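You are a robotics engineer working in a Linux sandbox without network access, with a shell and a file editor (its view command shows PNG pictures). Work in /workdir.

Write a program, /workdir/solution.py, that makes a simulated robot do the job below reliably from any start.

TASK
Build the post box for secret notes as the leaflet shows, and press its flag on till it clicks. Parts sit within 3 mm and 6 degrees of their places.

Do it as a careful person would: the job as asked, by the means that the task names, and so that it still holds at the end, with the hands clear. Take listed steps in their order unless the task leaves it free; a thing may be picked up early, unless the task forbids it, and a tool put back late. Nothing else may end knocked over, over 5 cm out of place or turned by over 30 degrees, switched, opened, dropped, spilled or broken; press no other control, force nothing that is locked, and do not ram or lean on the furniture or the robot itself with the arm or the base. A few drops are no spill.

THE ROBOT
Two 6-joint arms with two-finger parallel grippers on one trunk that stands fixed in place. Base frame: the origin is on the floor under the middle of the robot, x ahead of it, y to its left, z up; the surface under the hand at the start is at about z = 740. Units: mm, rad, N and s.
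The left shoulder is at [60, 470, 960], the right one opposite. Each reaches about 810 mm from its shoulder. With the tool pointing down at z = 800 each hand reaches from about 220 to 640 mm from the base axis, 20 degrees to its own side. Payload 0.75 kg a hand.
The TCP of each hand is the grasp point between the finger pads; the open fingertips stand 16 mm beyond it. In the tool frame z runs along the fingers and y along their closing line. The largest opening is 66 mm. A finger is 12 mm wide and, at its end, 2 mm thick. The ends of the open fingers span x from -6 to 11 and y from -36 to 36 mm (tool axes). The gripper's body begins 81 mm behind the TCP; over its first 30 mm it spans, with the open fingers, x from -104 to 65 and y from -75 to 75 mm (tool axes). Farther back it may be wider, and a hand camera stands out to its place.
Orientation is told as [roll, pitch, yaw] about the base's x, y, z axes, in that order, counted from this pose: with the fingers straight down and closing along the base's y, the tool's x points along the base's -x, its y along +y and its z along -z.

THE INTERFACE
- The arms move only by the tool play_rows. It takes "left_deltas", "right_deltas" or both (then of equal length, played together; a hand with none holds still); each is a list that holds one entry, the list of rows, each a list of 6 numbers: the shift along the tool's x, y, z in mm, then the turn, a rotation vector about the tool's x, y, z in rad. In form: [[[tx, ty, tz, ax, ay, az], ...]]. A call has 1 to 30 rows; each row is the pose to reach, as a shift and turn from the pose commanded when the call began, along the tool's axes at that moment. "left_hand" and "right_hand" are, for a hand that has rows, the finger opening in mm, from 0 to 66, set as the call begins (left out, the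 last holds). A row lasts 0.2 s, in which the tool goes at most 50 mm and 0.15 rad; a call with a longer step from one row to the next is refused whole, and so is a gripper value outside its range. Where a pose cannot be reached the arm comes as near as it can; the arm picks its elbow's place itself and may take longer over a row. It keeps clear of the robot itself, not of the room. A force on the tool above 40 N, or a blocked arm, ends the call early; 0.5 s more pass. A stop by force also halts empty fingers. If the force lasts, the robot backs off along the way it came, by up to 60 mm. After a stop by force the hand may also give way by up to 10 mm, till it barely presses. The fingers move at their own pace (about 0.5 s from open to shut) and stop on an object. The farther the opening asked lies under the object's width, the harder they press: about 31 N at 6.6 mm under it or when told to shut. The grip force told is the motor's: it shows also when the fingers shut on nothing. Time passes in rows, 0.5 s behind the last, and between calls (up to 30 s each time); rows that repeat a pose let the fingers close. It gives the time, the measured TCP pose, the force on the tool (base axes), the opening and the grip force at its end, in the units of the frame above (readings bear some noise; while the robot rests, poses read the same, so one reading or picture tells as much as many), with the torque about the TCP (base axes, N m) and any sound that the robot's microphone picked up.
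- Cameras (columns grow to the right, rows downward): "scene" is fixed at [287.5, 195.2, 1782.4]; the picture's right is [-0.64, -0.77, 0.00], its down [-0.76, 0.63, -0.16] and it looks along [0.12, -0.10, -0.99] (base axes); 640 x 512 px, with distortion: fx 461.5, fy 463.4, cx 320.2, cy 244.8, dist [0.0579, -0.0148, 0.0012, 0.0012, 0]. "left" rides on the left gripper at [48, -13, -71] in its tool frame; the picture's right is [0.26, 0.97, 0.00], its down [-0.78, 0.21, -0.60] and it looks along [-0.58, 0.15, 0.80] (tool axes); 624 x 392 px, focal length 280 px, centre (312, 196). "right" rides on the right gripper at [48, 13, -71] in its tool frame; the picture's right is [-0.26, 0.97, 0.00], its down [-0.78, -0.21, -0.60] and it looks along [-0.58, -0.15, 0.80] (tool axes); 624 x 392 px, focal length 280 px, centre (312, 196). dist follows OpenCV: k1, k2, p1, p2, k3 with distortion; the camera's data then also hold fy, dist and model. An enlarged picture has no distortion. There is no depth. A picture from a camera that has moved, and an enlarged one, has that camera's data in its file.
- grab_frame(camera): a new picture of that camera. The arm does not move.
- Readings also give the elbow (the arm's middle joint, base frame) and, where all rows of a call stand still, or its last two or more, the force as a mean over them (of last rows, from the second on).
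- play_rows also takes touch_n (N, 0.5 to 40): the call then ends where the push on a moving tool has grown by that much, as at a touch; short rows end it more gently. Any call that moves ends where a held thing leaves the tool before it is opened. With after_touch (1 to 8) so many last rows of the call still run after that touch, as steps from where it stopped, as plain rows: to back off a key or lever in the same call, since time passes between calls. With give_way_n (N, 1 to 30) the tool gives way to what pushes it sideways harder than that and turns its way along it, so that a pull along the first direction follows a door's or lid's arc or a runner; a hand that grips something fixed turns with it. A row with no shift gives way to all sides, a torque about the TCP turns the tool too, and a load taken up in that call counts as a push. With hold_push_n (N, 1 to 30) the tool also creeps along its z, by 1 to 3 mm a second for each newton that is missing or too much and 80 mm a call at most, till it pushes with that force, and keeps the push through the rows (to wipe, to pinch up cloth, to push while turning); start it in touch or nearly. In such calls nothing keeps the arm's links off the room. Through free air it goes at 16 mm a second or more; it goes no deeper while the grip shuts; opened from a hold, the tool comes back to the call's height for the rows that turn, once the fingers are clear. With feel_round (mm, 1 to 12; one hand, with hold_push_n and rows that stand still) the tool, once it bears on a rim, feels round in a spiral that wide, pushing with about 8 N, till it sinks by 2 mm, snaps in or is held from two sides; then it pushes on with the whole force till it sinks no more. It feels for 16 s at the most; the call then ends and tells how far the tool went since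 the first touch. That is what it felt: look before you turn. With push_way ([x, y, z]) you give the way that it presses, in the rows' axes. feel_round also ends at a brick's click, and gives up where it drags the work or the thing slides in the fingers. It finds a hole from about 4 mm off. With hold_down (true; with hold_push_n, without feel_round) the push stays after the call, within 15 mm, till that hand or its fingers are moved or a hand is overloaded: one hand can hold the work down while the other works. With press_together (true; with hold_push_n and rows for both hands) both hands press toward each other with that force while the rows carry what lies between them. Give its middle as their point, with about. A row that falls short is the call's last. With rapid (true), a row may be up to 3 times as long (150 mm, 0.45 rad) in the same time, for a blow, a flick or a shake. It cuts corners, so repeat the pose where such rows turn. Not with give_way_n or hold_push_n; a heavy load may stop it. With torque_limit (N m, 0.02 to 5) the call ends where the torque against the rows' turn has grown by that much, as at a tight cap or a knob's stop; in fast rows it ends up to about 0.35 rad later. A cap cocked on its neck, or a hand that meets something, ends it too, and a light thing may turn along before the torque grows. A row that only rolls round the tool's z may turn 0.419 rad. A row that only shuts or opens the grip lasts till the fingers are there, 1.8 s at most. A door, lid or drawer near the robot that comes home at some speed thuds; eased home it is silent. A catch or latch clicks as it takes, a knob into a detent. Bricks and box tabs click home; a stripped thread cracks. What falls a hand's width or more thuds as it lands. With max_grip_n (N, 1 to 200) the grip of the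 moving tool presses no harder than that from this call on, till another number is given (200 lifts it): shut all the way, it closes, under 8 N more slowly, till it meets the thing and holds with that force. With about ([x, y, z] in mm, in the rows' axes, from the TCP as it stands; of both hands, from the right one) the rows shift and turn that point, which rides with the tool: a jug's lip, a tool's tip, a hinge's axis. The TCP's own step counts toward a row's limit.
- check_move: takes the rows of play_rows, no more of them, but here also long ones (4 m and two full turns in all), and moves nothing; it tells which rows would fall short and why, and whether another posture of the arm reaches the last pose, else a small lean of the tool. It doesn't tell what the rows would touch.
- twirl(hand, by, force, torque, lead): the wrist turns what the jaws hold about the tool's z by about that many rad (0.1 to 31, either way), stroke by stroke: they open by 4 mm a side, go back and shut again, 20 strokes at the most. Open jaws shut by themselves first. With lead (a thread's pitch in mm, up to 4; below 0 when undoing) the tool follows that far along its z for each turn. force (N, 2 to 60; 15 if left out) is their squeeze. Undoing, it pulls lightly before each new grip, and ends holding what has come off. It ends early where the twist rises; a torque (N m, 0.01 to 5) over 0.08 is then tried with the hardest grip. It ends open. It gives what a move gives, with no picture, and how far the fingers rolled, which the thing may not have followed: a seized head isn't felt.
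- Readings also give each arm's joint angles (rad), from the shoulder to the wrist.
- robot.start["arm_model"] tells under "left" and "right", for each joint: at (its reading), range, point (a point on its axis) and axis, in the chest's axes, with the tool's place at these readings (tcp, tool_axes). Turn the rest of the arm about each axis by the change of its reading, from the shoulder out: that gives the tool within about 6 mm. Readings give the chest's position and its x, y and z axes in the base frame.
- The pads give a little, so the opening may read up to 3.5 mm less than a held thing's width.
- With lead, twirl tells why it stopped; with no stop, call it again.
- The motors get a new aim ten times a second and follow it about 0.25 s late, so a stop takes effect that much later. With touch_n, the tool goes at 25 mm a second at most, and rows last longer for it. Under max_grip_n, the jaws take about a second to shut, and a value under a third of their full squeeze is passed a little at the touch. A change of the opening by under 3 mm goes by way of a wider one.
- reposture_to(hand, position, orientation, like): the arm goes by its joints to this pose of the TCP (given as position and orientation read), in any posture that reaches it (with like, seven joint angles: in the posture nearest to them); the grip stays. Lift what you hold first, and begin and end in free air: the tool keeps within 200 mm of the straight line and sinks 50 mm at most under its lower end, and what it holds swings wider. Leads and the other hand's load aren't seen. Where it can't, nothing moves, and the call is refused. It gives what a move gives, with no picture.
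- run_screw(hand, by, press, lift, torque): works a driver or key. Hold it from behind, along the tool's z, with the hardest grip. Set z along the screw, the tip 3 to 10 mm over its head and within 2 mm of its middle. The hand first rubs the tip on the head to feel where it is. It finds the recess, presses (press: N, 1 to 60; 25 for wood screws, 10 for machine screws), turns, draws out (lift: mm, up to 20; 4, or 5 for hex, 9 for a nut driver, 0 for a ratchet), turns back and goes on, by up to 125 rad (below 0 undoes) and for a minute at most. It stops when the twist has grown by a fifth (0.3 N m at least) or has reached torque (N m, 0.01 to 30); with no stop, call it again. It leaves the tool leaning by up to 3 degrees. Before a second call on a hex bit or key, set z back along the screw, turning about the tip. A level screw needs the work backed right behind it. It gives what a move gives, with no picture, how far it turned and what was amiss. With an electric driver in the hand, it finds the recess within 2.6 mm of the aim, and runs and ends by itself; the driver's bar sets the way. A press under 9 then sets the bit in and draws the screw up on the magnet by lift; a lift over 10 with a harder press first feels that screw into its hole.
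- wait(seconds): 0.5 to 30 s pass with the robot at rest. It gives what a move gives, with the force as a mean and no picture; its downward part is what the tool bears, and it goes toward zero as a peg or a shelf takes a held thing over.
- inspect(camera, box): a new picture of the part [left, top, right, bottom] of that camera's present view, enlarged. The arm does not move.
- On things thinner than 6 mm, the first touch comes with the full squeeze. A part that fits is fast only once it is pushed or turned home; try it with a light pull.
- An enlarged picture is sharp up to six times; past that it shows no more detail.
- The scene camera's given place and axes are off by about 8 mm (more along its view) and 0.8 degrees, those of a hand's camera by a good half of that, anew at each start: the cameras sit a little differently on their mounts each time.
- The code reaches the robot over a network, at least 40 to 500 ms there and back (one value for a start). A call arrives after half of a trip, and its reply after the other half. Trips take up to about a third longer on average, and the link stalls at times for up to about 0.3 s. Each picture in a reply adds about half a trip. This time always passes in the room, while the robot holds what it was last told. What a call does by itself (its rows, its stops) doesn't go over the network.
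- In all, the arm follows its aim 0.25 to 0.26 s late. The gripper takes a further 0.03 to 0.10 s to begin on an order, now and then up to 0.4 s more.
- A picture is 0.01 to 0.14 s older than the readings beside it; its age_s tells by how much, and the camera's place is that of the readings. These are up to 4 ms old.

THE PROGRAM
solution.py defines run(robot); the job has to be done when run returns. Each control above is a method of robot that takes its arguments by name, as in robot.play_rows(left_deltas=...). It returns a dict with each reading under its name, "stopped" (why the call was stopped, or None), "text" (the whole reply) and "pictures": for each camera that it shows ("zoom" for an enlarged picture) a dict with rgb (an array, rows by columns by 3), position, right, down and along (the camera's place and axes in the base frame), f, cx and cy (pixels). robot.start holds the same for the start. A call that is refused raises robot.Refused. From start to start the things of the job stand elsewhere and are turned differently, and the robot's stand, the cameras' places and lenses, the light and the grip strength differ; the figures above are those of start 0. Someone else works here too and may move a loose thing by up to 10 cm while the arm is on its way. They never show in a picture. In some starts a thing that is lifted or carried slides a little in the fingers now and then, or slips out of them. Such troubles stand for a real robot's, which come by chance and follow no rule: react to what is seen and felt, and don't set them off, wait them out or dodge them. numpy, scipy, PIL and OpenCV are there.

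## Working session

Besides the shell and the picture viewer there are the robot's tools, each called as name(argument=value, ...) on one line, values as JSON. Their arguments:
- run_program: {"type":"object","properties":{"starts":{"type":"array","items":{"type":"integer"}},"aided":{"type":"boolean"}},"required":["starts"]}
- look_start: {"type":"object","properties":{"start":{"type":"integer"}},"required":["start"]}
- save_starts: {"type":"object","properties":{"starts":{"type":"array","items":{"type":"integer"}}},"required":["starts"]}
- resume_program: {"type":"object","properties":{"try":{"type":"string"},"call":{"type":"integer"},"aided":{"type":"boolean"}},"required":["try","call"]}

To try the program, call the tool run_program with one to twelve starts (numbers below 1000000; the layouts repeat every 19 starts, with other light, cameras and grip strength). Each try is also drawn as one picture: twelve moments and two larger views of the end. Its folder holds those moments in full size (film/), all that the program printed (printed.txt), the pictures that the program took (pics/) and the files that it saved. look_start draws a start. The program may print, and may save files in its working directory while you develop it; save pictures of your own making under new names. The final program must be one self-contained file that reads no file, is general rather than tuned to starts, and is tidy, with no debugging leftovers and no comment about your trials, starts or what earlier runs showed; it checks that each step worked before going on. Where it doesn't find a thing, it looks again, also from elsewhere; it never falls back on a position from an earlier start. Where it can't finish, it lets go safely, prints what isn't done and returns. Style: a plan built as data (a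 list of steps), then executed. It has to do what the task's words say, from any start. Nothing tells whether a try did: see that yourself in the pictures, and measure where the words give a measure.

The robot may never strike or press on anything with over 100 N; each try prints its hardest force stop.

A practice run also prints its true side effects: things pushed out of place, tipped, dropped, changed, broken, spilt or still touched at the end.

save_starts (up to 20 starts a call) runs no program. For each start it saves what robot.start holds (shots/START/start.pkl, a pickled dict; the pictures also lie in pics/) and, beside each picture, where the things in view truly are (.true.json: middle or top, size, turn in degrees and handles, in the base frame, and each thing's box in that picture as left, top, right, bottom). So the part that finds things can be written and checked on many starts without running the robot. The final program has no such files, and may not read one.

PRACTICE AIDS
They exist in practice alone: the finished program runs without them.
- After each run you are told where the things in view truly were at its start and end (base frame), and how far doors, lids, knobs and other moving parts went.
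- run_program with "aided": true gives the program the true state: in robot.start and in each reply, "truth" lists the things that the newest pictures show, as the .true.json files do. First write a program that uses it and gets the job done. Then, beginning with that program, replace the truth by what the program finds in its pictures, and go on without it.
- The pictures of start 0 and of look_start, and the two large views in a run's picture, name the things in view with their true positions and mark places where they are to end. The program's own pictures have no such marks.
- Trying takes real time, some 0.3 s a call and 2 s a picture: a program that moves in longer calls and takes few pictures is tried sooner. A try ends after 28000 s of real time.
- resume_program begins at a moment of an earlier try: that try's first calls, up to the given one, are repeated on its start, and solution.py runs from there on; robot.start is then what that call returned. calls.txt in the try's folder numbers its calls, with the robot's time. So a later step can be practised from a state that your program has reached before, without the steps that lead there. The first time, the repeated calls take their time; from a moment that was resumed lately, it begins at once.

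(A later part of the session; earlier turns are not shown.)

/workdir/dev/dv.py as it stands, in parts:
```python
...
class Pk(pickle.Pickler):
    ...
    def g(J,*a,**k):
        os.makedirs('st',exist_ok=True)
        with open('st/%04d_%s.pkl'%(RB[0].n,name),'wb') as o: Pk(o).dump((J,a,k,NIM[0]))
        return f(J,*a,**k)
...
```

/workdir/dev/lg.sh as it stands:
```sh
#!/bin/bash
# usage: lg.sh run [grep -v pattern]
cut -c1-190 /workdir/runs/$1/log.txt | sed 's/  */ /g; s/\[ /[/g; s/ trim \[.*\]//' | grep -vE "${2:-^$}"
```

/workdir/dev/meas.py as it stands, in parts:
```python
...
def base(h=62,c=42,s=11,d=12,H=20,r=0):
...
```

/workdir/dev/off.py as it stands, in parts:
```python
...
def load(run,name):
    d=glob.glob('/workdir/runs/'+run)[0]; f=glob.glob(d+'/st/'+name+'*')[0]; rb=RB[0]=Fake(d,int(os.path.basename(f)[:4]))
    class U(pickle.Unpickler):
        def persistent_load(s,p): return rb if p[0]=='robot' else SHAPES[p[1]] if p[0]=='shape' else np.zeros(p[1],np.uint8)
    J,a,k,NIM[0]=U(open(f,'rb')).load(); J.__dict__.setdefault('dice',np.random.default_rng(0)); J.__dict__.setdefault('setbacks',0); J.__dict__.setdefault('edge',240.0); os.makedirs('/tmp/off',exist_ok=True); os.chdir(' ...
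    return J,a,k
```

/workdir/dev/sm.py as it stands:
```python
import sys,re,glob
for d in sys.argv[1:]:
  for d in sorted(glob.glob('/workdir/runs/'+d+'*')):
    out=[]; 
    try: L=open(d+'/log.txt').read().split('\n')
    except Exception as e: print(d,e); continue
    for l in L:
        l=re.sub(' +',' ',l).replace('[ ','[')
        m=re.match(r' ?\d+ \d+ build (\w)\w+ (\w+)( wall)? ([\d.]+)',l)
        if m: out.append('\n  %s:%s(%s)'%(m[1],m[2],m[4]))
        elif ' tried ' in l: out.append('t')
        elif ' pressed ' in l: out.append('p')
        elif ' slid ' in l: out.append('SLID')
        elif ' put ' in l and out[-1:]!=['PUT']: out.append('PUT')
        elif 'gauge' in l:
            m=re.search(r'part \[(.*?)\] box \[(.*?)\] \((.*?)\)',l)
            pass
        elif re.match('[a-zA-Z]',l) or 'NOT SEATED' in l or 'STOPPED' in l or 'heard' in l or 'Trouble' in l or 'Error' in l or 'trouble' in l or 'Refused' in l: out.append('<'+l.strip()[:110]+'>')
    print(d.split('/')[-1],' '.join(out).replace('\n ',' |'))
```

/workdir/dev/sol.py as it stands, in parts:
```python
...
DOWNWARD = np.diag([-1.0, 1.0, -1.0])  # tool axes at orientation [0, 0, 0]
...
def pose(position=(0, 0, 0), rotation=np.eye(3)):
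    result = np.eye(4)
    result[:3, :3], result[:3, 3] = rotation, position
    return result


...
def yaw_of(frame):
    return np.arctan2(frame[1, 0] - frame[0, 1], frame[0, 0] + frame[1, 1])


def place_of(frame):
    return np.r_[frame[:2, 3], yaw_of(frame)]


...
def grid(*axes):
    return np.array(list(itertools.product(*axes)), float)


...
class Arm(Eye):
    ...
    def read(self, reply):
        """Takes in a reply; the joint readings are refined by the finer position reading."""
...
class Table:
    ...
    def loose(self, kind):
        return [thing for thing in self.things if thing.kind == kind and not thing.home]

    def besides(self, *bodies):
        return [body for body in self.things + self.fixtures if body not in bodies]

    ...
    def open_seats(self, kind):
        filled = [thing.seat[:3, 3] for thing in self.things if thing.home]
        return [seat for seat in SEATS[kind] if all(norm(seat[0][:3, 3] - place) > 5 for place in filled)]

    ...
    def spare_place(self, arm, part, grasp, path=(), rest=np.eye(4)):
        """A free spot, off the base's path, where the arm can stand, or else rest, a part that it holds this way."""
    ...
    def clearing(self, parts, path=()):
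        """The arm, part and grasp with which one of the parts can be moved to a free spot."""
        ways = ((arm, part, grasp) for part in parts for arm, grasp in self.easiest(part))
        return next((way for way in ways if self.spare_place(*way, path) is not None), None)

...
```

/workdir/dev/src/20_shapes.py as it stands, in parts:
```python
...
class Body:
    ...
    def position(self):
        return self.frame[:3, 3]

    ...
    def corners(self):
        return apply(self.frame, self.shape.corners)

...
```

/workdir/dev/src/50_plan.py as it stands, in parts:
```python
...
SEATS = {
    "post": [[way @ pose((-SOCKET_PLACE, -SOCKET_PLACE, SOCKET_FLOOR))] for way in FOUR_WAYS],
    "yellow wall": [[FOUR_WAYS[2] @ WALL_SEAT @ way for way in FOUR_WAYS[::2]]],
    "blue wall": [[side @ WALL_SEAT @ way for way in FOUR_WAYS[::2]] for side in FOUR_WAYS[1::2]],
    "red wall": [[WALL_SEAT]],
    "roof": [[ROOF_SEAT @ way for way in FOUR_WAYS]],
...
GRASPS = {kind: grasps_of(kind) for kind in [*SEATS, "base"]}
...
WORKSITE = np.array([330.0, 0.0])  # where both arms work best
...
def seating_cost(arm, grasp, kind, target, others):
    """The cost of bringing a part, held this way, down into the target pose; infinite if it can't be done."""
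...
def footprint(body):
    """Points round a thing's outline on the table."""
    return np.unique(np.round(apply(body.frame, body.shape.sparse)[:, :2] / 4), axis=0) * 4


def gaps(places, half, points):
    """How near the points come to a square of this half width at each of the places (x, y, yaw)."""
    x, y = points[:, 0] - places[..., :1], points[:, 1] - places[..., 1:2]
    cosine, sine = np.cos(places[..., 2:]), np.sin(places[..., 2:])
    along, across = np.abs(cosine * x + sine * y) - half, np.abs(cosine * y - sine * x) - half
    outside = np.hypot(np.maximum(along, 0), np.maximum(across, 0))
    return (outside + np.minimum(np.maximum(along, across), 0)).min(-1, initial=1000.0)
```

run_program(starts=[167,176,173,178,179,180])

```text
start 167: the program ran to its end; ended at 2140 s after 767 calls; force stops 0; side effects: none; picture: runs/044_start167/film.png
truly, at the start (base frame, mm): post box base middle [515.0, -101.0, 750.0], turned 69.0 degrees; grooved post middle [393.0, 16.0, 785.0], turned -112.0 degrees; grooved post middle [429.0, 60.0, 785.0], turned -18.0 degrees; grooved post middle [495.0, 69.0, 785.0], turned -91.0 degrees; grooved post middle [497.0, 153.0, 785.0], turned -178.0 degrees; slotted wall middle [428.0, -255.0, 783.0], turned -90.0 degrees; plywood wall middle [504.0, -255.0, 783.0], turned -90.0 degrees; plywood wall middle [466.0, -255.0, 783.0], turned -90.0 degrees; plywood wall middle [542.0, -255.0, 783.0], turned -90.0 degrees; post box roof middle [601.0, 104.0, 765.0], turned 67.0 degrees; flag middle [636.0, -194.0, 769.0], turned 36.0 degrees; note bundle middle [495.0, -495.0, 748.0], turned -6.0 degrees; pink mailer left inner wall middle [463.0, -604.0, 741.0], turned to 0.0 degrees (shut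 90.0, open 0.0); stick-on wax seal middle [512.0, 355.0, 787.0], turned -90.0 degrees; pink mailer left wall top middle [463.0, -635.0, 741.0], turned to 0.0 degrees (shut 90.0, open 0.0); seal holder middle [543.0, 355.0, 762.0], turned -90.0 degrees
truly, at the end (base frame, mm): post box base middle [365.0, 4.0, 750.0], turned 89.0 degrees; grooved post middle [408.0, 45.0, 791.0], turned 179.0 degrees; grooved post middle [406.0, -39.0, 791.0], turned 90.0 degrees; grooved post middle [323.0, 47.0, 791.0], turned -91.0 degrees; grooved post middle [322.0, -37.0, 791.0], turned -1.0 degrees; slotted wall middle [365.0, 46.0, 797.0], turned 179.0 degrees; plywood wall middle [407.0, 3.0, 797.0], turned 89.0 degrees; post box roof middle [364.0, 4.0, 855.0], turned -1.0 degrees; flag middle [364.0, -5.0, 902.0], turned 175.0 degrees; creased sheet right corner middle [442.0, 463.0, 751.0], turned to -16.0 degrees (shut -180.0, open 0.0); creased sheet front flap middle [459.0, 580.0, 750.0], turned to 17.9 degrees (shut 180.0, open 0.0); stick-on wax seal middle [512.0, 355.0, 787.0], turned -90.0 degrees; note bundle middle [495.0, -495.0, 748.0], turned -6.0 degrees; pink mailer left inner wall middle [463.0, -604.0, 741.0], turned to 0.0 degrees (shut 90.0, open 0.0); pink mailer left front ear middle [380.0, -672.0, 741.0], turned to -0.0 degrees (shut 90.0, open 0.0); pink mailer left wall top middle [463.0, -635.0, 741.0], turned to 0.0 degrees (shut 90.0, open 0.0)
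truly, parts that move: pink mailer left inner wall turns from 90 (shut) to 0 (open) degrees: 0 at the start, 0 to 0 on the way, 0 at the end; pink mailer left wall top turns from 90 (shut) to 0 (open) degrees: 0 at the start, 0 to 0 on the way, 0 at the end; creased sheet right corner turns from -180 (shut) to 0 (open) degrees: -16 at the start, -16 to -16 on the way, -16 at the end; creased sheet front flap turns from 180 (shut) to 0 (open) degrees: 17.9 at the start, 17.9 to 17.9 on the way, 17.9 at the end; pink mailer left front ear turns from 90 (shut) to 0 (open) degrees: -0 at the start, -0 to -0 on the way, -0 at the end; pink mailer left outer wall turns from 90 (shut) to 0 (open) degrees: -0 at the start, -0 to -0 on the way, -0 at the end

start 176: the program ran to its end; ended at 1429 s after 575 calls; force stops 0; side effects: none; picture: runs/044_start176/film.png
truly, at the start (base frame, mm): post box base middle [477.0, 56.0, 750.0], turned 69.0 degrees; grooved post middle [410.0, 170.0, 785.0], turned -71.0 degrees; grooved post middle [481.0, 233.0, 785.0], turned -34.0 degrees; grooved post middle [530.0, 167.0, 785.0], turned -98.0 degrees; grooved post middle [523.0, 236.0, 785.0], turned -174.0 degrees; slotted wall middle [478.0, -155.0, 783.0], turned -90.0 degrees; plywood wall middle [554.0, -155.0, 783.0], turned -90.0 degrees; plywood wall middle [516.0, -155.0, 783.0], turned -90.0 degrees; plywood wall middle [592.0, -155.0, 783.0], turned -90.0 degrees; post box roof middle [671.0, 216.0, 765.0], turned 133.0 degrees; flag middle [414.0, -132.0, 769.0], turned -32.0 degrees; note bundle middle [545.0, -395.0, 748.0], turned -6.0 degrees; stick-on wax seal middle [562.0, 455.0, 787.0], turned -90.0 degrees; seal holder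 middle [593.0, 455.0, 762.0], turned -90.0 degrees; pink mailer left inner wall middle [513.0, -504.0, 741.0], turned to 0.0 degrees (shut 90.0, open 0.0)
truly, at the end (base frame, mm): post box base middle [425.0, -31.0, 750.0], turned 97.0 degrees; grooved post middle [462.0, 15.0, 791.0], turned -173.0 degrees; grooved post middle [379.0, 6.0, 791.0], turned -83.0 degrees; grooved post middle [388.0, -78.0, 791.0], turned 7.0 degrees; grooved post middle [472.0, -68.0, 791.0], turned 97.0 degrees; slotted wall middle [421.0, 10.0, 797.0], turned -174.0 degrees; plywood wall middle [430.0, -73.0, 797.0], turned -173.0 degrees; plywood wall middle [467.0, -27.0, 797.0], turned -83.0 degrees; post box roof middle [425.0, -31.0, 855.0], turned 96.0 degrees; flag middle [426.0, -39.0, 902.0], turned -173.0 degrees; pink mailer left front ear middle [430.0, -572.0, 741.0], turned to -0.0 degrees (shut 90.0, open 0.0); creased sheet right corner middle [492.0, 563.0, 751.0], turned to -16.0 degrees (shut -180.0, open 0.0); pink mailer left inner wall middle [513.0, -504.0, 741.0], turned to 0.0 degrees (shut 90.0, open 0.0); stick-on wax seal middle [562.0, 455.0, 787.0], turned -90.0 degrees; pink mailer left wall top middle [513.0, -535.0, 741.0], turned to 0.0 degrees (shut 90.0, open 0.0); pink mailer left outer wall middle [513.0, -565.0, 741.0], turned to -0.0 degrees (shut 90.0, open 0.0)
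truly, parts that move: pink mailer left inner wall turns from 90 (shut) to 0 (open) degrees: 0 at the start, 0 to 0 on the way, 0 at the end; creased sheet right corner turns from -180 (shut) to 0 (open) degrees: -16 at the start, -16 to -16 on the way, -16 at the end; creased sheet front flap turns from 180 (shut) to 0 (open) degrees: 17.9 at the start, 17.9 to 17.9 on the way, 17.9 at the end; pink mailer left front ear turns from 90 (shut) to 0 (open) degrees: -0 at the start, -0 to -0 on the way, -0 at the end; pink mailer left wall top turns from 90 (shut) to 0 (open) degrees: 0 at the start, 0 to 0 on the way, 0 at the end; pink mailer left outer wall turns from 90 (shut) to 0 (open) degrees: -0 at the start, -0 to -0 on the way, -0 at the end; pink mailer front wall turns from 90 (shut) to 0 (open) degrees: 0 at the start, 0 to 0 on the way, 0 at the end

start 173: the program ran to its end; ended at 1971 s after 597 calls; force stops 0; side effects: none; picture: runs/044_start173/film.png
truly, at the start (base frame, mm): post box base middle [462.0, -3.0, 750.0], turned 171.0 degrees; grooved post middle [332.0, 73.0, 785.0], turned -98.0 degrees; grooved post middle [291.0, 174.0, 785.0], turned 35.0 degrees; grooved post middle [355.0, 0.0, 785.0], turned -115.0 degrees; grooved post middle [393.0, 194.0, 785.0], turned 143.0 degrees; slotted wall middle [328.0, -205.0, 783.0], turned -90.0 degrees; plywood wall middle [404.0, -205.0, 783.0], turned -90.0 degrees; plywood wall middle [366.0, -205.0, 783.0], turned -90.0 degrees; plywood wall middle [442.0, -205.0, 783.0], turned -90.0 degrees; post box roof middle [555.0, 223.0, 765.0], turned 89.0 degrees; flag middle [580.0, 35.0, 769.0], turned -36.0 degrees; stick-on wax seal middle [412.0, 405.0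, 787.0], turned -90.0 degrees
truly, at the end (base frame, mm): post box base middle [310.0, 9.0, 750.0], turned -158.0 degrees; grooved post middle [365.0, -15.0, 791.0], turned 112.0 degrees; grooved post middle [287.0, -46.0, 791.0], turned 22.0 degrees; grooved post middle [333.0, 63.0, 791.0], turned -158.0 degrees; grooved post middle [255.0, 32.0, 791.0], turned -68.0 degrees; slotted wall middle [328.0, -205.0, 783.0], turned -90.0 degrees; plywood wall middle [294.0, 47.0, 797.0], turned 23.0 degrees; plywood wall middle [349.0, 25.0, 797.0], turned 112.0 degrees; plywood wall middle [475.0, -199.0, 754.0], turned -90.0 degrees; post box roof middle [555.0, 223.0, 765.0], turned 89.0 degrees; flag middle [580.0, 35.0, 769.0], turned -36.0 degrees; stick-on wax seal middle [412.0, 405.0, 787.0], turned -90.0 degrees; creased sheet right corner middle [342.0, 513.0, 751.0], turned to -16.0 degrees (shut -180.0, open 0.0); note bundle middle [395.0, -445.0, 748.0], turned -6.0 degrees; pink mailer left inner wall middle [363.0, -554.0, 741.0], turned to 0.0 degrees (shut 90.0, open 0.0); pink mailer left wall top middle [363.0, -585.0, 741.0], turned to 0.0 degrees (shut 90.0, open 0.0)
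truly, parts that move: creased sheet right corner turns from -180 (shut) to 0 (open) degrees: -16 at the start, -16 to -16 on the way, -16 at the end; creased sheet front flap turns from 180 (shut) to 0 (open) degrees: 17.9 at the start, 17.9 to 17.9 on the way, 17.9 at the end; pink mailer left inner wall turns from 90 (shut) to 0 (open) degrees: 0 at the start, 0 to 0 on the way, 0 at the end; pink mailer left wall top turns from 90 (shut) to 0 (open) degrees: 0 at the start, 0 to 0 on the way, 0 at the end; pink mailer left front ear turns from 90 (shut) to 0 (open) degrees: -0 at the start, -0 to -0 on the way, -0 at the end; pink mailer left outer wall turns from 90 (shut) to 0 (open) degrees: -0 at the start, -0 to -0 on the way, -0 at the end

start 178: the program ran to its end; ended at 1503 s after 587 calls; force stops 0; side effects: none; picture: runs/044_start178/film.png
truly, at the start (base frame, mm): post box base middle [480.0, 84.0, 750.0], turned 31.0 degrees; grooved post middle [302.0, 252.0, 785.0], turned -86.0 degrees; grooved post middle [400.0, 379.0, 785.0], turned -12.0 degrees; grooved post middle [361.0, 249.0, 785.0], turned -114.0 degrees; grooved post middle [423.0, 326.0, 785.0], turned -147.0 degrees; slotted wall middle [378.0, -55.0, 783.0], turned -90.0 degrees; plywood wall middle [454.0, -55.0, 783.0], turned -90.0 degrees; plywood wall middle [416.0, -55.0, 783.0], turned -90.0 degrees; plywood wall middle [492.0, -55.0, 783.0], turned -90.0 degrees; post box roof middle [550.0, 320.0, 765.0], turned -138.0 degrees; flag middle [548.0, -160.0, 769.0], turned 168.0 degrees; stick-on wax seal middle [462.0, 555.0, 787.0], turned -90.0 degrees; note bundle middle [445.0, -295.0, 748.0], turned -6.0 degrees; seal holder middle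 [493.0, 555.0, 762.0], turned -90.0 degrees
truly, at the end (base frame, mm): post box base middle [342.0, 85.0, 750.0], turned -21.0 degrees; grooved post middle [397.0, 109.0, 791.0], turned 159.0 degrees; grooved post middle [288.0, 61.0, 791.0], turned -21.0 degrees; grooved post middle [318.0, 140.0, 791.0], turned -111.0 degrees; slotted wall middle [358.0, 124.0, 797.0], turned 159.0 degrees; plywood wall middle [327.0, 46.0, 797.0], turned 158.0 degrees; plywood wall middle [303.0, 101.0, 797.0], turned -111.0 degrees; plywood wall middle [381.0, 69.0, 797.0], turned -112.0 degrees; post box roof middle [343.0, 84.0, 855.0], turned 68.0 degrees; flag middle [340.0, 77.0, 902.0], turned 158.0 degrees; pink mailer left front ear middle [330.0, -472.0, 741.0], turned to -0.0 degrees (shut 90.0, open 0.0); stick-on wax seal middle [462.0, 555.0, 787.0], turned -90.0 degrees; pink mailer left outer wall middle [413.0, -465.0, 741.0], turned to -0.0 degrees (shut 90.0, open 0.0); pink mailer front wall middle [329.0, -580.0, 741.0], turned to 0.0 degrees (shut 90.0, open 0.0); pink mailer left wall top middle [413.0, -435.0, 741.0], turned to 0.0 degrees (shut 90.0, open 0.0); pink mailer left inner wall middle [413.0, -404.0, 741.0], turned to 0.0 degrees (shut 90.0, open 0.0)
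truly, parts that move: creased sheet right corner turns from -180 (shut) to 0 (open) degrees: -16 at the start, -16 to -16 on the way, -16 at the end; creased sheet front flap turns from 180 (shut) to 0 (open) degrees: 17.9 at the start, 17.9 to 17.9 on the way, 17.9 at the end; pink mailer left front ear turns from 90 (shut) to 0 (open) degrees: -0 at the start, -0 to -0 on the way, -0 at the end; pink mailer front wall turns from 90 (shut) to 0 (open) degrees: 0 at the start, 0 to 0 on the way, 0 at the end; pink mailer left outer wall turns from 90 (shut) to 0 (open) degrees: -0 at the start, -0 to -0 on the way, -0 at the end; pink mailer left wall top turns from 90 (shut) to 0 (open) degrees: 0 at the start, 0 to 0 on the way, 0 at the end; pink mailer left inner wall turns from 90 (shut) to 0 (open) degrees: 0 at the start, 0 to 0 on the way, 0 at the end; pink mailer left back ear turns from 90 (shut) to 0 (open) degrees: 0 at the start, 0 to 0 on the way, 0 at the end

start 179: the program ran to its end; ended at 1705 s after 673 calls; force stops 0; side effects: none; picture: runs/044_start179/film.png
truly, at the start (base frame, mm): post box base middle [512.0, -119.0, 750.0], turned 61.0 degrees; grooved post middle [321.0, 36.0, 785.0], turned -71.0 degrees; grooved post middle [364.0, 172.0, 785.0], turned -6.0 degrees; grooved post middle [377.0, 64.0, 785.0], turned -75.0 degrees; grooved post middle [417.0, 135.0, 785.0], turned -153.0 degrees; slotted wall middle [378.0, -255.0, 783.0], turned -90.0 degrees; plywood wall middle [454.0, -255.0, 783.0], turned -90.0 degrees; plywood wall middle [416.0, -255.0, 783.0], turned -90.0 degrees; plywood wall middle [492.0, -255.0, 783.0], turned -90.0 degrees; post box roof middle [576.0, 80.0, 765.0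], turned -59.0 degrees; flag middle [310.0, -266.0, 769.0], turned -60.0 degrees; note bundle middle [445.0, -495.0, 748.0], turned -6.0 degrees; stick-on wax seal middle [462.0, 355.0, 787.0], turned -90.0 degrees
truly, at the end (base frame, mm): post box base middle [326.0, -1.0, 750.0], turned 95.0 degrees; grooved post middle [364.0, 45.0, 791.0], turned -175.0 degrees; grooved post middle [372.0, -39.0, 791.0], turned 95.0 degrees; grooved post middle [280.0, 38.0, 791.0], turned -85.0 degrees; grooved post middle [288.0, -46.0, 791.0], turned 5.0 degrees; slotted wall middle [368.0, 3.0, 797.0], turned 96.0 degrees; plywood wall middle [284.0, -5.0, 797.0], turned -85.0 degrees; plywood wall middle [322.0, 41.0, 797.0], turned 5.0 degrees; post box roof middle [326.0, -1.0, 855.0], turned -85.0 degrees; flag middle [317.0, -2.0, 902.0], turned 95.0 degrees; creased sheet right corner middle [392.0, 463.0, 751.0], turned to -16.0 degrees (shut -180.0, open 0.0); creased sheet front flap middle [409.0, 580.0, 750.0], turned to 17.9 degrees (shut 180.0, open 0.0); note bundle middle [445.0, -495.0, 748.0], turned -6.0 degrees; stick-on wax seal middle [462.0, 355.0, 787.0], turned -90.0 degrees; pink mailer left inner wall middle [413.0, -604.0, 741.0], turned to 0.0 degrees (shut 90.0, open 0.0); pink mailer left wall top middle [413.0, -635.0, 741.0], turned to 0.0 degrees (shut 90.0, open 0.0)
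truly, parts that move: creased sheet right corner turns from -180 (shut) to 0 (open) degrees: -16 at the start, -16 to -16 on the way, -16 at the end; creased sheet front flap turns from 180 (shut) to 0 (open) degrees: 17.9 at the start, 17.9 to 17.9 on the way, 17.9 at the end; pink mailer left inner wall turns from 90 (shut) to 0 (open) degrees: 0 at the start, 0 to 0 on the way, 0 at the end; pink mailer left wall top turns from 90 (shut) to 0 (open) degrees: 0 at the start, 0 to 0 on the way, 0 at the end; pink mailer left front ear turns from 90 (shut) to 0 (open) degrees: -0 at the start, -0 to -0 on the way, -0 at the end; pink mailer left outer wall turns from 90 (shut) to 0 (open) degrees: -0 at the start, -0 to -0 on the way, -0 at the end

start 180: the program ran to its end; ended at 1745 s after 643 calls; force stops 0; side effects: none; picture: runs/044_start180/film.png
truly, at the start (base frame, mm): post box base middle [348.0, -10.0, 750.0], turned 180.0 degrees; grooved post middle [302.0, 152.0, 785.0], turned -96.0 degrees; grooved post middle [267.0, 200.0, 785.0], turned 17.0 degrees; grooved post middle [489.0, 133.0, 785.0], turned -82.0 degrees; grooved post middle [343.0, 204.0, 785.0], turned -158.0 degrees; slotted wall middle [328.0, -155.0, 783.0], turned -90.0 degrees; plywood wall middle [404.0, -155.0, 783.0], turned -90.0 degrees; plywood wall middle [366.0, -155.0, 783.0], turned -90.0 degrees; plywood wall middle [442.0, -155.0, 783.0], turned -90.0 degrees; post box roof middle [477.0, 316.0, 765.0], turned -168.0 degrees; flag middle [507.0, 15.0, 769.0], turned -121.0 degrees; stick-on wax seal middle [412.0, 455.0, 787.0], turned -90.0 degrees; leaflet middle [704.0, -15.0, 873.0], turned -98.0 degrees
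truly, at the end (base frame, mm): post box base middle [348.0, -9.0, 750.0], turned 179.0 degrees; grooved post middle [390.0, -52.0, 791.0], turned 89.0 degrees; grooved post middle [307.0, 34.0, 791.0], turned -91.0 degrees; grooved post middle [391.0, 32.0, 791.0], turned 179.0 degrees; grooved post middle [306.0, -51.0, 791.0], turned -1.0 degrees; plywood wall middle [348.0, -51.0, 797.0], turned -1.0 degrees; plywood wall middle [390.0, -10.0, 797.0], turned -91.0 degrees; plywood wall middle [306.0, -9.0, 797.0], turned 89.0 degrees; post box roof middle [348.0, -9.0, 855.0], turned 89.0 degrees; flag middle [348.0, -18.0, 902.0], turned 178.0 degrees; stick-on wax seal middle [412.0, 455.0, 787.0], turned -90.0 degrees; pink mailer left inner wall middle [363.0, -504.0, 741.0], turned to 0.0 degrees (shut 90.0, open 0.0); creased sheet right corner middle [342.0, 563.0, 751.0], turned to -16.0 degrees (shut -180.0, open 0.0); pink mailer left wall top middle [363.0, -535.0, 741.0], turned to 0.0 degrees (shut 90.0, open 0.0); pink mailer left front ear middle [280.0, -572.0, 741.0], turned to -0.0 degrees (shut 90.0, open 0.0); note bundle middle [395.0, -395.0, 748.0], turned -6.0 degrees
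truly, parts that move: creased sheet right corner turns from -180 (shut) to 0 (open) degrees: -16 at the start, -16 to -16 on the way, -16 at the end; creased sheet front flap turns from 180 (shut) to 0 (open) degrees: 17.9 at the start, 17.9 to 17.9 on the way, 17.9 at the end; pink mailer left inner wall turns from 90 (shut) to 0 (open) degrees: 0 at the start, 0 to 0 on the way, 0 at the end; pink mailer left wall top turns from 90 (shut) to 0 (open) degrees: 0 at the start, 0 to 0 on the way, 0 at the end; pink mailer left front ear turns from 90 (shut) to 0 (open) degrees: -0 at the start, -0 to -0 on the way, -0 at the end; pink mailer left outer wall turns from 90 (shut) to 0 (open) degrees: -0 at the start, -0 to -0 on the way, -0 at the end; pink mailer left back ear turns from 90 (shut) to 0 (open) degrees: 0 at the start, 0 to 0 on the way, 0 at the end
```

```bash
cd /workdir; python dev/sm.py 044_ | sed 's/ the / /g' | cut -c1-700; for r in runs/044_*; do grep -B1 "   second" $r/log.txt | grep -v "^--" | paste - - | awk '{printf "%s:%s/%s%s ", $(NF-1)=="wall"?"w":substr($(NF-1),1,2),$6,$7,$NF=="True"?"":"!!"}'; echo; done; dev/lg.sh 044_start173 "sink|sight|pennant|clutter|edge" | awk '$1>=400 || $1+0==0' | grep -v "first\|second " | head -50 | cut -c1-170
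```

```text
044_start167 SLID  | r:post(0.08) t t t t t  | r:post(0.47) t SLID  | l:post(0.19) t  | l:post(0.02) t  | r:yellow(0.04) t  | r:blue(0.53) t  | r:blue(0.07) t  | r:red(1.4) t  | l:roof(0.28) t PUT <press flag on till it clicks: no way to bring flag to its seat> PUT <press flag on till it clicks: no way to bring flag to its seat> PUT <press flag on till it clicks: no way to bring flag to its seat> PUT <press flag on till it clicks: no way to bring flag to its seat> PUT <press flag on till it clicks: no way to bring flag to its seat> PUT  | r:flag(2.85) t <call 761 play_rows heard: snap> <The post box is built.> <real time 2768 cpu 295>
044_start173 SLID  | r:post(0.5) t t  | r:post(0.44) t SLID  | l:post(0.12) t  | l:post(0.02) t  | r:yellow(0.37) t  | r:blue(0.5) t  | r:blue(0.02) <call 410 play_rows STOPPED stopped in row 21 (right hand): held thing left tool; commanded pose is> <call 410 play_rows heard: thud> <slide second blue wall in at other side: blue wall slipped out of fingers> <slide second blue wall in at other side: can't find blue wall> <slide second blue wall in at other side: can't find blue wall> <slide second blue wall in at other side: can't find blue wall> <slide second blue wall in at other side: can't find blue wall> <slide second blue wall in at other side: can't find blue wall> <slide second blue wa
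044_start176 PUT  | l:post(0.7) t  | l:post(0.26) t  | l:post(0.07) t SLID  | l:post(1.88) t p  | r:yellow(0.36) t  | r:blue(0.44) t SLID  | r:blue(1.22) t  | r:red(1.14) t  | l:roof(0.87) t  | r:flag(1.58) t <call 569 play_rows heard: snap> <The post box is built.> <real time 2108 cpu 269>
044_start178 SLID  | l:post(0.08) t  | l:post(0.02) t  | l:post(0.02) t  | l:post(0.02) t  | r:yellow(0.55) t  | l:blue(0.28) t SLID  | r:blue(1.22) t <slide second blue wall in at other side: blue wall doesn't sit right>  | l:blue(0.02) t  | l:red(0.02) t  | l:roof(0.02) t  | r:flag(1.88) t <call 580 play_rows heard: snap> <The post box is built.> <real time 2232 cpu 281>
044_start179 SLID  | r:post(0.02) t  | r:post(0.28) t t t t <stand second post in base: post has turned in fingers>  | r:post(0.28) t t SLID  | l:post(0.43) t  | l:post(0.12) t  | r:yellow(0.02) t <slide yellow wall in at back: yellow wall doesn't sit right>  | r:yellow(0.02) t  | r:blue(0.64) t  | r:blue(0.02) t  | r:red(0.3) t  | l:roof(0.28) t  | r:flag(0.61) t <call 667 play_rows heard: snap> <The post box is built.> <real time 2478 cpu 297>
044_start180  | l:post(0.96) t t t  | l:post(0.28) t t  | l:post(0.06) t  | l:post(0.02) t t PUT  | r:yellow(0.02) t  | r:blue(0.36) t <slide first blue wall in at a side: blue wall doesn't sit right>  | r:blue(0.37) t  | r:blue(0.02) t  | r:red(1.07) t  | l:roof(0.15) t  | l:flag(1.47) t <call 637 play_rows heard: snap> <The post box is built.> <real time 2546 cpu 306>
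po:0.92/0.91 po:0.92/0.92 po:0.89/0.9 po:0.8/0.81 w:0.92/0.92 w:0.85/0.67 w:0.92/0.9 w:0.81/0.81 ro:0.85/0.85 
po:0.84/0.82 po:0.88/0.86 po:0.88/0.89 po:0.85/0.86 w:0.88/0.88 w:0.8/0.8 
po:0.9/0.91 po:0.82/0.83 po:0.9/0.91 po:0.88/0.87 w:0.92/0.93 w:0.91/0.91 w:0.85/0.87 w:0.83/0.83 ro:0.83/0.84 
po:0.91/0.9 po:0.82/0.82 po:0.86/0.86 po:0.86/0.87 w:0.92/0.91 w:0.9/0.92 w:0.82/0.91!! w:0.86/0.82 w:0.71/0.73 ro:0.8/0.79 
po:0.91/0.92 po:0.8/0.82 po:0.9/0.89 po:0.92/0.92 w:0.82/0.87!! w:0.94/0.94 w:0.89/0.9 w:0.88/0.86 w:0.89/0.9 ro:0.82/0.83 
po:0.86/0.85 po:0.84/0.87 po:0.89/0.89 po:0.8/0.82 w:0.92/0.91 w:0.8/0.87!! w:0.93/0.9 w:0.91/0.73 w:0.78/0.78 ro:0.79/0.79 
 400 1167 v063 examine 0.89 0.8 0.8 [-0.24 -0.27 -1.14] [0.43 -0.73 -0.14]
 400 1167 build right blue wall 0.02 [439.03 -208.23 745.34] [0. 42. 20.] [0. 0. 61.] 10.0
 404 1190 v064 spot 0.84 0.84 [438.19 -209.02 746.17] 0.0
 407 1198 r down [0.83 -0.65 -1.28 0.15 0.13 -0.1 ] F [0.4 0.3 0.8] w 17.9
 408 1200 r closed [0.73 -0.85 -1.66 0.11 0.17 -0.11] F [-0.4 0.5 4.7] w 3.0
 call 410 play_rows STOPPED stopped in row 21 (right hand): the held thing left the tool; the commanded pose is now the measured one
 call 410 play_rows heard: thud
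real time 2237 cpu 198
```

View /workdir/runs/044_start173/film.png

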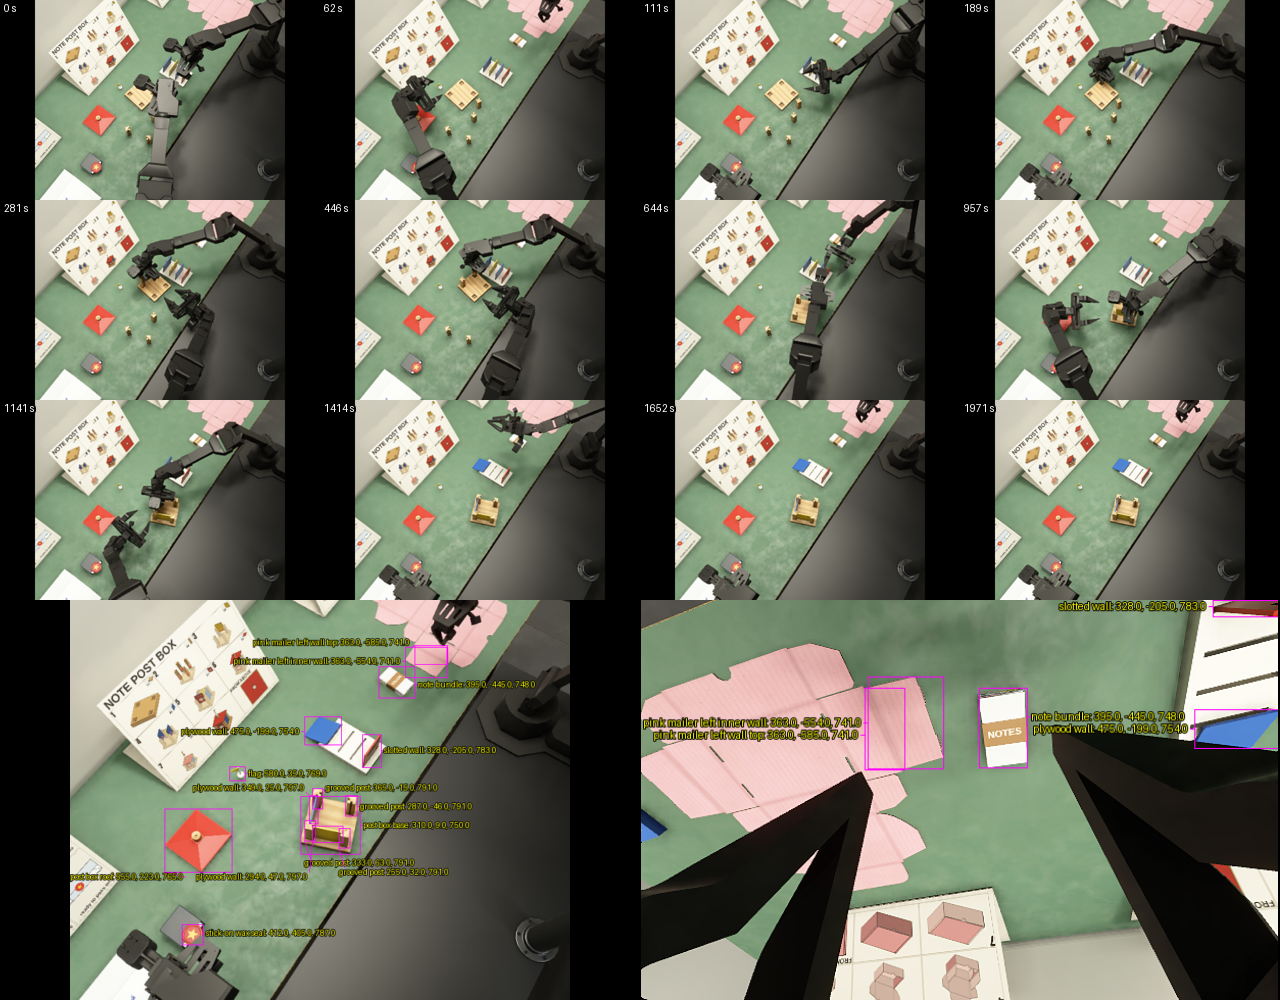

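```bash
cd /workdir; for r in runs/044_*; do grep -B1 "   second.*False" $r/log.txt | sed "s|^|$r |" | cut -c1-150; done; echo; for r in runs/*/; do if [ -f $r/log.txt ] && ! grep -q "drop harness\|DROP" $r/solution.py; then n=$(grep -c "left the tool" $r/log.txt); [ $n -gt 0 ] && echo $r $(grep -o "the [a-z ]* slipped out" $r/log.txt | sed 's/.*: //' | tr '\n' ';') ; fi; done; ls -d runs/*/ | wc -l; head -5 dev/drop.py
```

```text
runs/044_start178  408  1021 v065 examine 0.91 0.82 0.91 [-0.24 -0.74 -5.78] [-0.24 -1.4  -0.32]
runs/044_start178    second blue wall False
runs/044_start179  402   956 v071 examine 0.92 0.82 0.87 [-1.17  2.41  2.13] [ 2.97  2.84 -0.91]
runs/044_start179    second yellow wall False
runs/044_start180  421  1105 v081 examine 0.94 0.8 0.87 [-2.13 -0.35 -3.3 ] [-2.72  0.84  1.22]
runs/044_start180    second blue wall False

runs/028_start9/
runs/036_start121/ the post slipped out;
runs/036_start126/ the post slipped out;
runs/036_start127/ the post slipped out;
runs/037_start137/ the post slipped out;
runs/039_start150/ the post slipped out;the post slipped out;the post slipped out;
runs/039_start153/ the flag slipped out;
runs/044_start173/ the blue wall slipped out;
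123
# development harness: lets go of parts in the air on purpose, to exercise the recovery
DROP_KINDS=('post','flag','roof'); STOP_AFTER=None
_play=Arm.play; _pick=Job.pick; SCHED={}; DROPPED=set(); RNG=[None]
def pick(J,arm,part,grasp):
    if RNG[0] is None: RNG[0]=np.random.default_rng(int(abs(J.arms[0].robot.start['pictures']['scene']['position'][0])*100))
```

```bash
cd /workdir; dev/lg.sh 044_start167 "sink|sight|pennant|clutter|edge|put|gauge|first|second|down|closed" | grep -A30 "build left roof" | cut -c1-150; ls runs/044_start167/st | grep make_room | tail -8
```

```text
 522 1455 build left roof 0.28 [601.05 106.61 740. ] [0. 0. 90.] [0. 0. 34.] 19.0
 524 1474 v085 spot 0.85 0.85 [600.06 104.25 742.52] 0.2
 547 1528 l ready [-0.59 -0.54 14.61 -0.03 0.1 0.12] F [-0.2 1.1 0.5] w 20.9
 554 1546 l tried [-0.85 -0.03 1.2 0.46 0.03 -0.02] F [-1. 1.3 0.2] w 20.9 1.5
 560 1563 v089 examine 0.85 0.85 0.83 [0.43 0.11 0.26] [0.04 -0.01 -0.3 ]
 566 1591 v090 examine 0.88 0.85 0.85 [0.81 0.15 0.69] [-0.01 0.12 -0.29]
 570 1608 v091 spot 0.76 0.76 [637.46 -202.99 740.48] -0.2
 593 1672 v092 spot 0.58 0.58 [541.03 -117.95 740.44] 0.5
press the flag on till it clicks: no way to bring the flag to its seat
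 601 1694 v097 spot 0.80 0.8 [537.29 -119.03 741.47] -0.8
 621 1746 v098 spot 0.63 0.63 [532.05 -118.94 740.57] 0.9
press the flag on till it clicks: no way to bring the flag to its seat
 628 1764 v103 spot 0.81 0.81 [529.92 -120.09 741.69] -0.5
 647 1813 v104 spot 0.63 0.63 [531.65 -119.42 740.44] 0.7
press the flag on till it clicks: no way to bring the flag to its seat
 654 1830 v109 spot 0.75 0.75 [529.49 -119.71 741.37] -1.2
 679 1887 v110 spot 0.67 0.67 [533.39 -115.99 740.62] 1.4
press the flag on till it clicks: no way to bring the flag to its seat
 686 1905 v115 spot 0.77 0.77 [531.35 -116.53 741.29] -0.8
 705 1956 v116 spot 0.65 0.65 [530.94 -116.7 740.8 ] 1.3
press the flag on till it clicks: no way to bring the flag to its seat
 712 1974 v121 spot 0.81 0.81 [530.05 -118.45 740.83] 0.1
 732 2031 v122 spot 0.78 0.78 [534.39 -122.75 740.74] 0.2
 732 2031 build right flag 2.85 [534.39 -122.75 740. ] [0. 0. 132.] [0. 0. 13.5] 10.0
 734 2039 v123 spot 0.85 0.85 [532.94 -123.06 741.16] -1.0
 752 2089 r ready [0.83 -1.14 20.11 -0.62 -0.65 -1.04] F [4.1 7.9 1.1] w 16.9
 759 2112 r tried [0.1 0.15 2.06 1.45 1.6 5.3 ] F [2.2 4. -0.3] w 16.9 2.2
 call 761 play_rows heard: snap
 765 2126 v127 examine 0.88 0.78 0.83 [0.45 0.33 0.89] [-0.05 -0.5 -3.42]
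The post box is built.
real time 2768 cpu 295
0472_make_room.pkl
0522_make_room.pkl
0566_make_room.pkl
0599_make_room.pkl
0626_make_room.pkl
0652_make_room.pkl
0684_make_room.pkl
0710_make_room.pkl
```

```bash
cd /workdir; cat > /tmp/e3.py <<'E'
exec(open('/workdir/dev/off.py').read())
J,a,k=load(sys.argv[1],sys.argv[2]+'_make_room')
kind=a[0]; self=J
print('base',place_of(J.base.frame),[(t.kind,t.position[:2].round()) for t in J.standing][1:], 'edge',J.edge)
part=J.loose(kind)[0]
on=[(round(c,2),arm.name,round(np.degrees(yaw_of(g.frame@pose(rotation=DOWNWARD)))),round(np.degrees(np.arccos(-g.frame[2,2])))) for arm in J.arms for g in GRASPS[kind] for s in J.open_seats(kind) for f in s for c in [seating_cost(arm,g,kind,J.base.frame@f,J.besides(part))] if c<np.inf]
print(sorted(on)[:20],len(on))
print('flag yaw',np.degrees(yaw_of(part.frame)),'seat yaw',np.degrees(yaw_of(J.base.frame@SEATS['flag'][0][0])))
arm,part,grasp=J.clearing([part]); print(arm.name,np.degrees(np.arccos(-grasp.frame[2,2])))
places = grid(np.arange(270, 600, 20), np.arange(-340, 350, 20), (0,))
outlines = [footprint(thing) for thing in self.standing if thing is not part] + [self.clutter]
free = gaps(places, 0, np.vstack(outlines)) - norm(part.shape.corners[0][:2])
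far = np.array([norm(places[:, :2] - each.shoulder[:2], axis=1) for each in self.arms])
crowding = sum(np.maximum(200 - norm(places[:, :2] - site, axis=1), 0) for site in (WORKSITE, self.base.position[:2]))
costs = np.abs(far.min(0) - 440) / 100 - np.minimum(free, 70) / 25 + crowding / 20 + norm(places[:, :2] - part.position[:2], axis=1) / 400
for i in sorted(np.flatnonzero(free > 22), key=lambda i: costs[i])[:25]: print(places[i,:2],round(costs[i],2),round(free[i]),far[:,i].round())
print(place_of(J.spare_place(arm,part,grasp)))
E
python /tmp/e3.py 044_start167 0566
```

```text
base [363.42   3.82  -1.59] [('rack', array([ 483., -257.])), ('flag', array([ 642., -202.]))] edge 296.0
[(np.float64(0.4), 'right', -113, 19), (np.float64(0.42), 'right', -113, 10), (np.float64(0.6), 'right', -113, 19), (np.float64(0.63), 'right', -113, 10), (np.float64(0.86), 'right', -90, 10), (np.float64(0.88), 'right', -113, 29), (np.float64(0.94), 'right', -90, 19), (np.float64(1.04), 'right', -45, 19), (np.float64(1.06), 'right', -45, 10), (np.float64(1.07), 'right', -90, 10), (np.float64(1.08), 'right', -113, 29), (np.float64(1.14), 'right', -90, 19), (np.float64(1.17), 'left', -135, 0), (np.float64(1.19), 'right', -135, 19), (np.float64(1.22), 'right', -135, 10), (np.float64(1.25), 'right', -45, 19), (np.float64(1.27), 'right', -45, 10), (np.float64(1.35), 'right', -67, 19), (np.float64(1.37), 'right', -45, 29), (np.float64(1.39), 'left', -135, 0)] 256
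flag yaw 35.8042019016824 seat yaw 179.10747551762583
right 29.22084755167198
[410. 200.] -1.62 113 [442. 756.]
[430. 220.] -1.55 133 [447. 783.]
[430. 240.] -1.53 130 [436. 801.]
[450. 260.] -1.52 102 [443. 828.]
[410. 220.] -1.5 113 [430. 774.]
[430. 200.] -1.48 123 [458. 765.]
[450. 240.] -1.47 116 [453. 810.]
[450. 280.] -1.44 88 [434. 845.]
[450. 220.] -1.41 132 [463. 793.]
[470. 280.] -1.4 74 [452. 855.]
[430. 260.] -1.38 116 [425. 818.]
[390. 200.] -1.38 93 [426. 747.]
[470. 260.] -1.36 88 [461. 837.]
[450. 200.] -1.34 125 [474. 775.]
[410. 240.] -1.34 113 [419. 791.]
[470. 240.] -1.31 104 [470. 820.]
[390. 220.] -1.31 93 [414. 765.]
[450. 300.] -1.31 74 [425. 863.]
[470. 220.] -1.26 121 [480. 803.]
[430. 280.] -1.24 102 [416. 836.]
[490. 260.] -1.2 76 [479. 847.]
[470. 200.] -1.2 130 [491. 785.]
[410. 260.] -1.19 113 [408. 809.]
[490. 240.] -1.15 94 [488. 830.]
[390. 240.] -1.15 93 [402. 783.]
[ 530. -120.    0.]
```

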